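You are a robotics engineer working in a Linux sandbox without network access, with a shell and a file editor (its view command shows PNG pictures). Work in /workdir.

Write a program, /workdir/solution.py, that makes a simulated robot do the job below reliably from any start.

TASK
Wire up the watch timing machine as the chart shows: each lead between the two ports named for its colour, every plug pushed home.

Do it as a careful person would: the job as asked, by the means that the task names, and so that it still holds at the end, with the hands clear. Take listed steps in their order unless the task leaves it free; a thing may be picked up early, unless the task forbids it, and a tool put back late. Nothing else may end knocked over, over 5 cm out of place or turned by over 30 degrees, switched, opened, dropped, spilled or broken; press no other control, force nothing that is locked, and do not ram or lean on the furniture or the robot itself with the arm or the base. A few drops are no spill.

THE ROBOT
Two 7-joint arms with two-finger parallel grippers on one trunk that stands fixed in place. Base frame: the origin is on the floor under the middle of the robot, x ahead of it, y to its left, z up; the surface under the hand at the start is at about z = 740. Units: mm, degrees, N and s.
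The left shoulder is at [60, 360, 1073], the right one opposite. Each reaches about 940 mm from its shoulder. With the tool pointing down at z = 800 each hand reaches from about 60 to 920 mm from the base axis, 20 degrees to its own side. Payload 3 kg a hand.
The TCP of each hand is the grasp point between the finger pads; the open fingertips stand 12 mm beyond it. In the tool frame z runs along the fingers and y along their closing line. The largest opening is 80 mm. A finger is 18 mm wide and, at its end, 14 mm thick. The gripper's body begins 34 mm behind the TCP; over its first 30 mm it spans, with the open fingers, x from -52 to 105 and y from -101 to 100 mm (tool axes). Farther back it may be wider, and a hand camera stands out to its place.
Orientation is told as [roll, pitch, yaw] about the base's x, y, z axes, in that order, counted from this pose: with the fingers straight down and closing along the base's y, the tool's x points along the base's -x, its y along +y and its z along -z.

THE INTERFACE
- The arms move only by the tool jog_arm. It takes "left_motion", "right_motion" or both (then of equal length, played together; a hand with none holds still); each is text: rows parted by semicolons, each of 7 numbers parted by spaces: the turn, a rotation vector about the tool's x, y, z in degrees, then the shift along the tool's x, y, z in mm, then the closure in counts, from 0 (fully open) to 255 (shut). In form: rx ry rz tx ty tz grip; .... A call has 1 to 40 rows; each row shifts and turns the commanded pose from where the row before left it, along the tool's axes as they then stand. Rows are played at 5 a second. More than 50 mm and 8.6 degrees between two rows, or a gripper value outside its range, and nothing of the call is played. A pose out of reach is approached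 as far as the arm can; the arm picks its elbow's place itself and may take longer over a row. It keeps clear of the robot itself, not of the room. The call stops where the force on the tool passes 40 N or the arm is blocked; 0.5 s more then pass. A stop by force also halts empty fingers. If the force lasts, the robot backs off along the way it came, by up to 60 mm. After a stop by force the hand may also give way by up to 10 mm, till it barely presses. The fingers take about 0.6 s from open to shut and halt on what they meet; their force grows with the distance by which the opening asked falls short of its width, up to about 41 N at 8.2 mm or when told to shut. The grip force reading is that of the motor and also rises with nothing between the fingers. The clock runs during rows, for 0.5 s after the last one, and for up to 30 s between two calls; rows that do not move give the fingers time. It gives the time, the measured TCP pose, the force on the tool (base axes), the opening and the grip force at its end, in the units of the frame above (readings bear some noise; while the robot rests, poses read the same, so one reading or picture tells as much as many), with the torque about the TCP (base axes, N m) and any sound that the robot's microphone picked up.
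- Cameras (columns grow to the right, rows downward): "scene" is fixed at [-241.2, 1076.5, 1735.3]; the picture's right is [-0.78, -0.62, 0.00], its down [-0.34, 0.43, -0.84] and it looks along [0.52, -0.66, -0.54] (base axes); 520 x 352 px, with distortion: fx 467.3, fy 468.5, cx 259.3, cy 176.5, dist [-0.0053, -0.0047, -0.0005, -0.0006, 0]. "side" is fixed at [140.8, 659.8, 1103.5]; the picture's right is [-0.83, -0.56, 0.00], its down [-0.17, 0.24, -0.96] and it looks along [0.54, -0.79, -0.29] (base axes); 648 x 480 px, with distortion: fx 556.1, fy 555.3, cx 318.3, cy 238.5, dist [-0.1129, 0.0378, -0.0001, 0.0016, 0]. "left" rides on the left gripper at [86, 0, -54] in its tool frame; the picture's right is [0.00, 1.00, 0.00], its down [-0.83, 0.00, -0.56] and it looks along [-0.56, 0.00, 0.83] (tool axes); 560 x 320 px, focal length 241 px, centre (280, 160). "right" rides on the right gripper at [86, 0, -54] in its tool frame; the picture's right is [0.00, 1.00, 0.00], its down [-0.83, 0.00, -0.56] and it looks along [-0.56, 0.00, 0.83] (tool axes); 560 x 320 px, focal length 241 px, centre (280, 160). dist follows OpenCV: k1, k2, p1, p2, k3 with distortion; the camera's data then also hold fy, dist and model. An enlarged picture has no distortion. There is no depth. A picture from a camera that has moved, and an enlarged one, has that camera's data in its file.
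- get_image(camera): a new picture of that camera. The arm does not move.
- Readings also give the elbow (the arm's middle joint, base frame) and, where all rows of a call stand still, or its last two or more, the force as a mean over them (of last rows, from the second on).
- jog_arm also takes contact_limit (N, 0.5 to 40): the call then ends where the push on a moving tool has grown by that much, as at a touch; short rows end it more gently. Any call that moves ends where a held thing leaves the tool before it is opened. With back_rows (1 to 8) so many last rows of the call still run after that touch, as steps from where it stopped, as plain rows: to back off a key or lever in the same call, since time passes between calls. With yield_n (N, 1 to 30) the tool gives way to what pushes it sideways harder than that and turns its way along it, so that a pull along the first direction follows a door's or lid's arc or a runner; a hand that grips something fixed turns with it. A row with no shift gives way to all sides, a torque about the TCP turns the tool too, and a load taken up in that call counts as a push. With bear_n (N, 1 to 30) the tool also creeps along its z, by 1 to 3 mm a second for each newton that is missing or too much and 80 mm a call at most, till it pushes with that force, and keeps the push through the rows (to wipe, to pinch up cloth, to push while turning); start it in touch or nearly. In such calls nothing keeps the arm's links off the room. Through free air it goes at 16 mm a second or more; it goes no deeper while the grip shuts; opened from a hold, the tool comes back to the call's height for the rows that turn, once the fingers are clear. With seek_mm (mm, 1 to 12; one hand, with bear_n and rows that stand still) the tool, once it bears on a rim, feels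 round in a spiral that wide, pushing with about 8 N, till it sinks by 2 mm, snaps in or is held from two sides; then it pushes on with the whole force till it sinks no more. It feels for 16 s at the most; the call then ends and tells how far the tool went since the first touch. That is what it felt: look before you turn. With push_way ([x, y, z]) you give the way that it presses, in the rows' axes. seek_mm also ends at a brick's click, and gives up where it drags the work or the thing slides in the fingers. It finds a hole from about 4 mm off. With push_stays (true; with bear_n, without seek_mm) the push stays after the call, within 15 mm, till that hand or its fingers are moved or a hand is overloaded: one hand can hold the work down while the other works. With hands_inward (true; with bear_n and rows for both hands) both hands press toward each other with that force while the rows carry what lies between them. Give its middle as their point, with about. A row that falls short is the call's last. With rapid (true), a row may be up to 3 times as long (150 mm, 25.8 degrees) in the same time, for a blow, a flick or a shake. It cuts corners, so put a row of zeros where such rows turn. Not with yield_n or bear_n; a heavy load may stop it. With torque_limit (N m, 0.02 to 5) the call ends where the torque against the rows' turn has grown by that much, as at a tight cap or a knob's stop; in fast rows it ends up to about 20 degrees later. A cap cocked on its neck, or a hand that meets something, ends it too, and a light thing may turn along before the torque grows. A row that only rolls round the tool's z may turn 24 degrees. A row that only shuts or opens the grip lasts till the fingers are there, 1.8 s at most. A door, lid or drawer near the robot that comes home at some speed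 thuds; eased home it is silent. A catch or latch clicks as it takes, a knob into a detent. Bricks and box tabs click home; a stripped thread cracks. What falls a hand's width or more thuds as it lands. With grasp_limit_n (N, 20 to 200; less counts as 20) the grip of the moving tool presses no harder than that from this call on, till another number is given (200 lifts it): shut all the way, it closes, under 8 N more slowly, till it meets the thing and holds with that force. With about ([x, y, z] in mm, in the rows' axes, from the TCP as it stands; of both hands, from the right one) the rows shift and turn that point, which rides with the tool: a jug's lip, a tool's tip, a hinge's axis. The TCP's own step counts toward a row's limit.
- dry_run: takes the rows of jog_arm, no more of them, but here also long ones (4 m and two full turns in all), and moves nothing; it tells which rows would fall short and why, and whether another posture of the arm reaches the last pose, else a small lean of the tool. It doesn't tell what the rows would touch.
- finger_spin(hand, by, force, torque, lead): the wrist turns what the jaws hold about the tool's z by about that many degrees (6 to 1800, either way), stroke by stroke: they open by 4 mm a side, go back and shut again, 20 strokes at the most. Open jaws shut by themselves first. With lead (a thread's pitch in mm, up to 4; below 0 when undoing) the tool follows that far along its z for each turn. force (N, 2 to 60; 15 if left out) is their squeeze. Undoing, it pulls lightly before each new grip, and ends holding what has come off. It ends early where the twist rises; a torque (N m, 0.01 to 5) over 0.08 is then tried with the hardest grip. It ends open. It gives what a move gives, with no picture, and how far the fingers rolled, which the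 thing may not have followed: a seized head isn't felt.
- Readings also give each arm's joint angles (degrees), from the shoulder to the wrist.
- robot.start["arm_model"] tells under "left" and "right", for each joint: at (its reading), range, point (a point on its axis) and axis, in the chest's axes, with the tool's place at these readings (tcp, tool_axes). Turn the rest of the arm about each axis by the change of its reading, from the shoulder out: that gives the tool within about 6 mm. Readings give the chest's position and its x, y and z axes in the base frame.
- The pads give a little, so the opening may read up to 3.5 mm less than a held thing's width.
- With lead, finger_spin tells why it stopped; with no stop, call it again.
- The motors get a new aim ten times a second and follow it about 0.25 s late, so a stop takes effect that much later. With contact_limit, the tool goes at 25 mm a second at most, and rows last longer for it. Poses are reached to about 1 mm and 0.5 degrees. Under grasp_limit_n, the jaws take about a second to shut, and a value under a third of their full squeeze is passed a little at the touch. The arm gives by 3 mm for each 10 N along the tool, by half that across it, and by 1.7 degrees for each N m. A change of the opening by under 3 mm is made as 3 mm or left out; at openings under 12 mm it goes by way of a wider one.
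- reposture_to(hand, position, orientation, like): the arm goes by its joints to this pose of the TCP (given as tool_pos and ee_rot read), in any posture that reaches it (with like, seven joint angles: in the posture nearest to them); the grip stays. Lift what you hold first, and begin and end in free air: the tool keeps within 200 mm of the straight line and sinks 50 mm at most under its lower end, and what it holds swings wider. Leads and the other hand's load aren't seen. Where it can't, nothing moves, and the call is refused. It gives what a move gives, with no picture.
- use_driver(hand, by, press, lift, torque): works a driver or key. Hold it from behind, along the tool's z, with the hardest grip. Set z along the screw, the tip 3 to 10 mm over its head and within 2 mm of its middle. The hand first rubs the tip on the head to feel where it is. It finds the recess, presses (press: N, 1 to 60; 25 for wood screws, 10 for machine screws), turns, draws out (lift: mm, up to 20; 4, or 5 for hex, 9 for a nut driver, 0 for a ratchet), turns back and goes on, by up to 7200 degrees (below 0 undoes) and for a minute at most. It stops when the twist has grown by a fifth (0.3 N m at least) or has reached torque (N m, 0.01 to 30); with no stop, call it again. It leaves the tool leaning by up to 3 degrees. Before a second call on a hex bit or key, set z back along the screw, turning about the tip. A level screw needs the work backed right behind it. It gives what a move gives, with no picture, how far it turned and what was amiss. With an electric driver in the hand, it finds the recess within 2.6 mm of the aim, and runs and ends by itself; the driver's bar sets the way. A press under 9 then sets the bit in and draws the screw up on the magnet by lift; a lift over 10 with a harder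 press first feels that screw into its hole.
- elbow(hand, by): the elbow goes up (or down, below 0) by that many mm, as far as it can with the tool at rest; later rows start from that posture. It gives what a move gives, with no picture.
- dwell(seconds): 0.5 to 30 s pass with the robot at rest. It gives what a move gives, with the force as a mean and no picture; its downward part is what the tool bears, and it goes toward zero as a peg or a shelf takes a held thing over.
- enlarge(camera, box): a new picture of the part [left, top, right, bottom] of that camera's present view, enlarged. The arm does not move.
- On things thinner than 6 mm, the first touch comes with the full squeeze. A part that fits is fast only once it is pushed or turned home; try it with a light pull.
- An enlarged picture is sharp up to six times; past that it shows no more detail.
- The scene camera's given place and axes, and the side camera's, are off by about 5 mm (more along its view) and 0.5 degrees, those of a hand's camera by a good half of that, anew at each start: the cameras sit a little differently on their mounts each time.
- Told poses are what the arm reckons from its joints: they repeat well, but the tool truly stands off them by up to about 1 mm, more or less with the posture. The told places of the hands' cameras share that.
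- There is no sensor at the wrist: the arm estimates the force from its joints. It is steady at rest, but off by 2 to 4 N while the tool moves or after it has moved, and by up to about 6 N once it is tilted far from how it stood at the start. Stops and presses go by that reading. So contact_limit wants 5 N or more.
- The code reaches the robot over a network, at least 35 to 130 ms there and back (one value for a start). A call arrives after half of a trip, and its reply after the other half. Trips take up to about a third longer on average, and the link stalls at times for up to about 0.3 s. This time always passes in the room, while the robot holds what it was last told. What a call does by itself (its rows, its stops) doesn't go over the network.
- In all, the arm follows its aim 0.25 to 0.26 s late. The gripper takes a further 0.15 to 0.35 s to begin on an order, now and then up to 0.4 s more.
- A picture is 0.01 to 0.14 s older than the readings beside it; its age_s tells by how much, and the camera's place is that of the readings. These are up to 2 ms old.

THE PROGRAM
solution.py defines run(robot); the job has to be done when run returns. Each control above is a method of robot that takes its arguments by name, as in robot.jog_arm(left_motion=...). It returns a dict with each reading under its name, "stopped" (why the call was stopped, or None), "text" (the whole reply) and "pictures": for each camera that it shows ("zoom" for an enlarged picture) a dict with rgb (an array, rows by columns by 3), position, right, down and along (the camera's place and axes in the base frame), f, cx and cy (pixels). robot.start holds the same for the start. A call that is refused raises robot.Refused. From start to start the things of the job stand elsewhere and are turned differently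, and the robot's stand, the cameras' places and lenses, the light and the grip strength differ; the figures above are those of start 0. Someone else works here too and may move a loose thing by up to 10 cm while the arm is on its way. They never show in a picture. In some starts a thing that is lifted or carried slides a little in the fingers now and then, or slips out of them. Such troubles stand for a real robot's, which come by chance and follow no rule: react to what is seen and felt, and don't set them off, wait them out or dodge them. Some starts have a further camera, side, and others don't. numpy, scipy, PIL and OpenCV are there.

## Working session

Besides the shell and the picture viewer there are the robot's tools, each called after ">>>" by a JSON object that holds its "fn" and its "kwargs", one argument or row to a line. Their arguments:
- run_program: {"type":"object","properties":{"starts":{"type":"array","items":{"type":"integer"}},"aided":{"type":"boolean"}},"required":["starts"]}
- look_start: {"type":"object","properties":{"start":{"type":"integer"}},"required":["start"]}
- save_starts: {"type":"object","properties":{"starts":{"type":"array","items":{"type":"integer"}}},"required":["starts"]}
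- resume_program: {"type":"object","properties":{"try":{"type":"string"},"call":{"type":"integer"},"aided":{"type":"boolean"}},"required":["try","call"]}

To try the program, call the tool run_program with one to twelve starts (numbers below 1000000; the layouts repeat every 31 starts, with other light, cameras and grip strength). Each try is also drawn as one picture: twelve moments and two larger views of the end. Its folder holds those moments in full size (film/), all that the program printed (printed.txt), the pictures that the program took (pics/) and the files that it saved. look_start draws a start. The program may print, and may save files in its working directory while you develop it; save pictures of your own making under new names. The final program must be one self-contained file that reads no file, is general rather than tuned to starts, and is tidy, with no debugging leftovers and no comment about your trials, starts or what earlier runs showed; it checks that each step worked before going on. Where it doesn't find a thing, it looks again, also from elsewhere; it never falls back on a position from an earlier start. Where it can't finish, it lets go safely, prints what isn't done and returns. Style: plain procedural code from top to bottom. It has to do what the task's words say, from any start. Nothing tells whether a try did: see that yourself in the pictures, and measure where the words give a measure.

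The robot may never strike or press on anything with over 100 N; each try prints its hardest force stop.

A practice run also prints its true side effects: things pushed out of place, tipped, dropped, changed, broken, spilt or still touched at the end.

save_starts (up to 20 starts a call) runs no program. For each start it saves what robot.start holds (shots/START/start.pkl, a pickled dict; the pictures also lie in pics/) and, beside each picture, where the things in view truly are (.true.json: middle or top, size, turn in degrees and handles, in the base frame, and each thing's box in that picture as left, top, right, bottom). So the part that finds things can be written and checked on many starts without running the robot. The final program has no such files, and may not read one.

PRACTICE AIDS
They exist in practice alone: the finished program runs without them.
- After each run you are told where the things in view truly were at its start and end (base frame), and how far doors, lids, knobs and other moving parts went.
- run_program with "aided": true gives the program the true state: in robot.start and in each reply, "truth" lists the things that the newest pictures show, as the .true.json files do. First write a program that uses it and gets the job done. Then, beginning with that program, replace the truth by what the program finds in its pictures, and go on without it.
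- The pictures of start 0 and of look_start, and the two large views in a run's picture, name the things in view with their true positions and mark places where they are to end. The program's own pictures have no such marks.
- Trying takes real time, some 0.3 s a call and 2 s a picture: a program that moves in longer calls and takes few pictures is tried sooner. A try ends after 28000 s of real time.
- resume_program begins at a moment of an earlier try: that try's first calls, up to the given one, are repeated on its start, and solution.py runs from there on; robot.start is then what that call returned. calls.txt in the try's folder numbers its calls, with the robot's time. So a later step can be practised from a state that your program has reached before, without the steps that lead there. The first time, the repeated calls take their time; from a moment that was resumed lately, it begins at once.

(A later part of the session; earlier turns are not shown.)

>>> {"fn": "run_program", "kwargs": {
  "starts": [1,5,6,7,15,17],
  "aided": true
}}

```text
start 1: the program ran to its end; ended at 1613 s after 1341 calls; force stops 0; side effects: none; picture: runs/016_start1/film.png
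truly, at the start (base frame, mm): grey lead middle [490.0, 197.0, 742.0]; grey plug middle [601.0, 267.0, 745.0], turned -81.0 degrees; grey plug middle [617.0, 164.0, 745.0], turned -81.0 degrees; red lead middle [589.0, 131.0, 743.0]; red plug middle [696.0, 180.0, 747.0], turned -74.0 degrees; red plug middle [718.0, 103.0, 747.0], turned -74.0 degrees; yellow lead middle [564.0, 6.0, 742.0]; yellow plug middle [682.0, 55.0, 747.0], turned -86.0 degrees; yellow plug middle [688.0, -25.0, 747.0], turned -86.0 degrees; green lead middle [593.0, -98.0, 742.0]; green plug middle [720.0, -83.0, 747.0], turned -101.0 degrees; green plug middle [704.0, -162.0, 747.0], turned -101.0 degrees; blue lead middle [463.0, -120.0, 743.0]; blue plug middle [588.0, -93.0, 747.0], turned -96.0 degrees; blue plug middle [579.0, -173.0, 747.0], turned -96.0 degrees; black lead middle [538.0, -350.0, 742.0]
truly, at the end (base frame, mm): grey lead middle [649.0, 195.0, 755.0]; grey plug middle [755.0, 315.0, 773.0], turned -90.0 degrees; grey plug middle [755.0, 70.0, 773.0], turned -90.0 degrees; red lead middle [658.0, 134.0, 756.0]; red plug middle [766.0, 223.0, 774.0], turned -90.0 degrees; red plug middle [766.0, 24.0, 774.0], turned -90.0 degrees; yellow lead middle [651.0, 59.0, 755.0]; yellow plug middle [766.0, 145.0, 774.0], turned -90.0 degrees; yellow plug middle [766.0, -22.0, 774.0], turned -90.0 degrees; green lead middle [651.0, -152.0, 755.0]; green plug middle [766.0, -68.0, 774.0], turned -90.0 degrees; green plug middle [766.0, -235.0, 774.0], turned -90.0 degrees; blue lead middle [656.0, -212.0, 758.0]; blue plug middle [766.0, -114.0, 774.0], turned -90.0 degrees; blue plug middle [766.0, -313.0, 774.0], turned -90.0 degrees; black lead middle [648.0, -280.0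, 755.0]

start 5: the program ran to its end; ended at 889 s after 708 calls; force stops 0; side effects: none; picture: runs/016_start5/film.png
truly, at the start (base frame, mm): grey lead middle [504.0, 311.0, 742.0]; grey plug middle [627.0, 359.0, 745.0], turned -92.0 degrees; grey plug middle [623.0, 255.0, 745.0], turned -92.0 degrees; red lead middle [475.0, 182.0, 742.0]; red plug middle [602.0, 189.0, 747.0], turned -105.0 degrees; red plug middle [581.0, 112.0, 747.0], turned -105.0 degrees; yellow lead middle [593.0, 149.0, 746.0]; yellow plug middle [716.0, 174.0, 747.0], turned -96.0 degrees; yellow plug middle [707.0, 94.0, 747.0], turned -96.0 degrees; green lead middle [585.0, -50.0, 743.0]; green plug middle [684.0, 29.0, 747.0], turned -71.0 degrees; green plug middle [713.0, -44.0, 747.0], turned -70.0 degrees; blue lead middle [562.0, -89.0, 743.0]; blue plug middle [690.0, -111.0, 747.0], turned -112.0 degrees; blue plug middle [648.0, -179.0, 747.0], turned -118.0 degrees; black lead middle [550.0, -315.0, 742.0]
truly, at the end (base frame, mm): grey lead middle [650.0, 300.0, 757.0]; grey plug middle [756.0, 415.0, 774.0], turned -90.0 degrees; grey plug middle [755.0, 170.0, 774.0], turned -90.0 degrees; red lead middle [667.0, 234.0, 773.0]; red plug middle [766.0, 124.0, 774.0], turned -90.0 degrees; red plug middle [766.0, 323.0, 774.0], turned -90.0 degrees; yellow lead middle [653.0, 163.0, 754.0]; yellow plug middle [766.0, 245.0, 774.0], turned -90.0 degrees; yellow plug middle [766.0, 78.0, 774.0], turned -90.0 degrees; green lead middle [651.0, -51.0, 756.0]; green plug middle [766.0, 32.0, 774.0], turned -90.0 degrees; green plug middle [766.0, -135.0, 774.0], turned -90.0 degrees; blue lead middle [655.0, -114.0, 755.0]; blue plug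 middle [766.0, -14.0, 774.0], turned -90.0 degrees; blue plug middle [766.0, -213.0, 774.0], turned -90.0 degrees; black lead middle [648.0, -180.0, 756.0]

start 6: the program ran to its end; ended at 3016 s after 2461 calls; force stops 1, the hardest at 40 N; side effects: none; picture: runs/016_start6/film.png
truly, at the start (base frame, mm): grey lead middle [603.0, 251.0, 742.0]; grey plug middle [688.0, 351.0, 745.0], turned -64.0 degrees; grey plug middle [734.0, 258.0, 745.0], turned -64.0 degrees; red lead middle [512.0, 48.0, 743.0]; red plug middle [643.0, 93.0, 747.0], turned -84.0 degrees; red plug middle [622.0, 5.0, 747.0], turned -88.0 degrees; yellow lead middle [549.0, -3.0, 743.0]; yellow plug middle [673.0, 53.0, 747.0], turned -80.0 degrees; yellow plug middle [666.0, -31.0, 747.0], turned -81.0 degrees; green lead middle [589.0, -91.0, 742.0]; green plug middle [717.0, -72.0, 747.0], turned -95.0 degrees; green plug middle [701.0, -151.0, 747.0], turned -102.0 degrees; blue lead middle [485.0, -146.0, 743.0]; blue plug middle [605.0, -99.0, 747.0], turned -86.0 degrees; blue plug middle [608.0, -180.0, 747.0], turned -87.0 degrees; black lead middle [595.0, -381.0, 742.0]
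truly, at the end (base frame, mm): grey lead middle [610.0, 193.0, 745.0]; grey plug middle [693.0, 319.0, 745.0], turned -74.0 degrees; grey plug middle [745.0, 79.0, 745.0], turned -112.0 degrees; red lead middle [610.0, 170.0, 750.0]; red plug middle [766.0, 223.0, 774.0], turned -90.0 degrees; red plug middle [635.0, 12.0, 747.0], turned -146.0 degrees; yellow lead middle [651.0, 67.0, 756.0]; yellow plug middle [765.0, 145.0, 774.0], turned -90.0 degrees; yellow plug middle [766.0, -22.0, 774.0], turned -90.0 degrees; green lead middle [652.0, -159.0, 755.0]; green plug middle [766.0, -68.0, 774.0], turned -90.0 degrees; green plug middle [766.0, -235.0, 774.0], turned -90.0 degrees; blue lead middle [661.0, -214.0, 752.0]; blue plug middle [766.0, -114.0, 774.0], turned -90.0 degrees; blue plug middle [766.0, -313.0, 774.0], turned -90.0 degrees; black lead middle [617.0, -305.0, 750.0]
Not done: no plug is home in PRINTER, PRINT, CH 1, 12 V

start 7: the program ran to its end; ended at 2061 s after 1596 calls; force stops 1, the hardest at 40 N; side effects: none; picture: runs/016_start7/film.png
truly, at the start (base frame, mm): grey lead middle [501.0, 165.0, 742.0]; grey plug middle [614.0, 231.0, 745.0], turned -82.0 degrees; grey plug middle [628.0, 130.0, 745.0], turned -86.0 degrees; red lead middle [576.0, 140.0, 743.0]; red plug middle [702.0, 174.0, 747.0], turned -93.0 degrees; red plug middle [693.0, 93.0, 747.0], turned -94.0 degrees; yellow lead middle [590.0, 20.0, 742.0]; yellow plug middle [711.0, 60.0, 747.0], turned -90.0 degrees; yellow plug middle [711.0, -20.0, 747.0], turned -90.0 degrees; green lead middle [579.0, -95.0, 742.0]; green plug middle [701.0, -59.0, 747.0], turned -92.0 degrees; green plug middle [699.0, -138.0, 747.0],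 turned -92.0 degrees; blue lead middle [492.0, -110.0, 744.0]; blue plug middle [620.0, -102.0, 747.0], turned -103.0 degrees; blue plug middle [599.0, -178.0, 747.0], turned -104.0 degrees; black lead middle [545.0, -324.0, 742.0]
truly, at the end (base frame, mm): grey lead middle [499.0, 162.0, 742.0]; grey plug middle [618.0, 218.0, 745.0], turned -85.0 degrees; grey plug middle [621.0, 132.0, 745.0], turned -80.0 degrees; red lead middle [586.0, 142.0, 747.0]; red plug middle [695.0, 229.0, 747.0], turned -87.0 degrees; red plug middle [701.0, 29.0, 747.0], turned -115.0 degrees; yellow lead middle [624.0, 1.0, 749.0]; yellow plug middle [715.0, 75.0, 747.0], turned -80.0 degrees; yellow plug middle [766.0, -22.0, 774.0], turned -90.0 degrees; green lead middle [651.0, -151.0, 755.0]; green plug middle [766.0, -68.0, 774.0], turned -90.0 degrees; green plug middle [766.0, -235.0, 774.0], turned -90.0 degrees; blue lead middle [655.0, -214.0, 757.0]; blue plug middle [766.0, -114.0, 774.0], turned -90.0 degrees; blue plug middle [766.0, -313.0, 774.0], turned -90.0 degrees; black lead middle [613.0, -301.0, 749.0]
Not done: no plug is home in PRINTER, MIC 1, MIC 2, PRINT, CH 1, 12 V

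start 15: the program ran to its end; ended at 1206 s after 930 calls; force stops 0; side effects: none; picture: runs/016_start15/film.png
truly, at the start (base frame, mm): grey lead middle [512.0, 212.0, 742.0]; grey plug middle [637.0, 251.0, 745.0], turned -96.0 degrees; grey plug middle [626.0, 147.0, 745.0], turned -96.0 degrees; red lead middle [593.0, 188.0, 743.0]; red plug middle [717.0, 212.0, 747.0], turned -100.0 degrees; red plug middle [704.0, 133.0, 747.0], turned -100.0 degrees; yellow lead middle [573.0, -62.0, 743.0]; yellow plug middle [695.0, -25.0, 747.0], turned -91.0 degrees; yellow plug middle [693.0, -105.0, 747.0], turned -92.0 degrees; green lead middle [556.0, -86.0, 742.0]; green plug middle [682.0, -67.0, 747.0], turned -99.0 degrees; green plug middle [669.0, -145.0, 747.0], turned -99.0 degrees; blue lead middle [549.0, -274.0, 742.0]; blue plug middle [653.0, -200.0, 747.0], turned -73.0 degrees; blue plug middle [676.0, -277.0, 747.0], turned -73.0 degrees; black lead middle [555.0, -430.0, 742.0]
truly, at the end (base frame, mm): grey lead middle [649.0, 192.0, 755.0]; grey plug middle [756.0, 315.0, 774.0], turned -90.0 degrees; grey plug middle [755.0, 70.0, 773.0], turned -91.0 degrees; red lead middle [658.0, 115.0, 755.0]; red plug middle [766.0, 223.0, 774.0], turned -90.0 degrees; red plug middle [766.0, 24.0, 774.0], turned -90.0 degrees; yellow lead middle [671.0, 27.0, 759.0]; yellow plug middle [766.0, 145.0, 774.0], turned -90.0 degrees; yellow plug middle [766.0, -22.0, 774.0], turned -90.0 degrees; green lead middle [655.0, -133.0, 755.0]; green plug middle [766.0, -68.0, 774.0], turned -90.0 degrees; green plug middle [766.0, -235.0, 774.0], turned -90.0 degrees; blue lead middle [655.0, -215.0, 755.0]; blue plug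 middle [766.0, -114.0, 774.0], turned -90.0 degrees; blue plug middle [766.0, -313.0, 774.0], turned -90.0 degrees; black lead middle [651.0, -281.0, 752.0]

start 17: the program ran to its end; ended at 1265 s after 1070 calls; force stops 0; side effects: none; picture: runs/016_start17/film.png
truly, at the start (base frame, mm): grey lead middle [590.0, 375.0, 742.0]; grey plug middle [719.0, 349.0, 745.0], turned -125.0 degrees; grey plug middle [660.0, 263.0, 745.0], turned -125.0 degrees; red lead middle [499.0, 87.0, 742.0]; red plug middle [602.0, 162.0, 747.0], turned -72.0 degrees; red plug middle [626.0, 86.0, 747.0], turned -72.0 degrees; yellow lead middle [590.0, 20.0, 742.0]; yellow plug middle [711.0, 60.0, 747.0], turned -90.0 degrees; yellow plug middle [711.0, -20.0, 747.0], turned -90.0 degrees; green lead middle [582.0, -102.0, 742.0]; green plug middle [700.0, -53.0, 747.0], turned -86.0 degrees; green plug middle [706.0, -133.0, 747.0], turned -86.0 degrees; blue lead middle [500.0, -191.0, 743.0]; blue plug middle [614.0, -133.0, 747.0], turned -81.0 degrees; blue plug middle [626.0, -213.0, 747.0], turned -82.0 degrees; black lead middle [574.0, -348.0, 742.0]
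truly, at the end (base frame, mm): grey lead middle [649.0, 193.0, 757.0]; grey plug middle [755.0, 315.0, 774.0], turned -90.0 degrees; grey plug middle [755.0, 70.0, 774.0], turned -90.0 degrees; red lead middle [655.0, 125.0, 755.0]; red plug middle [766.0, 223.0, 774.0], turned -90.0 degrees; red plug middle [766.0, 24.0, 774.0], turned -90.0 degrees; yellow lead middle [651.0, 59.0, 756.0]; yellow plug middle [766.0, 145.0, 774.0], turned -90.0 degrees; yellow plug middle [766.0, -22.0, 774.0], turned -90.0 degrees; green lead middle [651.0, -151.0, 755.0]; green plug middle [766.0, -68.0, 774.0], turned -90.0 degrees; green plug middle [766.0, -235.0, 774.0], turned -90.0 degrees; blue lead middle [659.0, -207.0, 756.0]; blue plug middle [766.0, -114.0, 774.0], turned -90.0 degrees; blue plug middle [766.0, -313.0, 774.0], turned -90.0 degrees; black lead middle [648.0, -280.0, 755.0]
```

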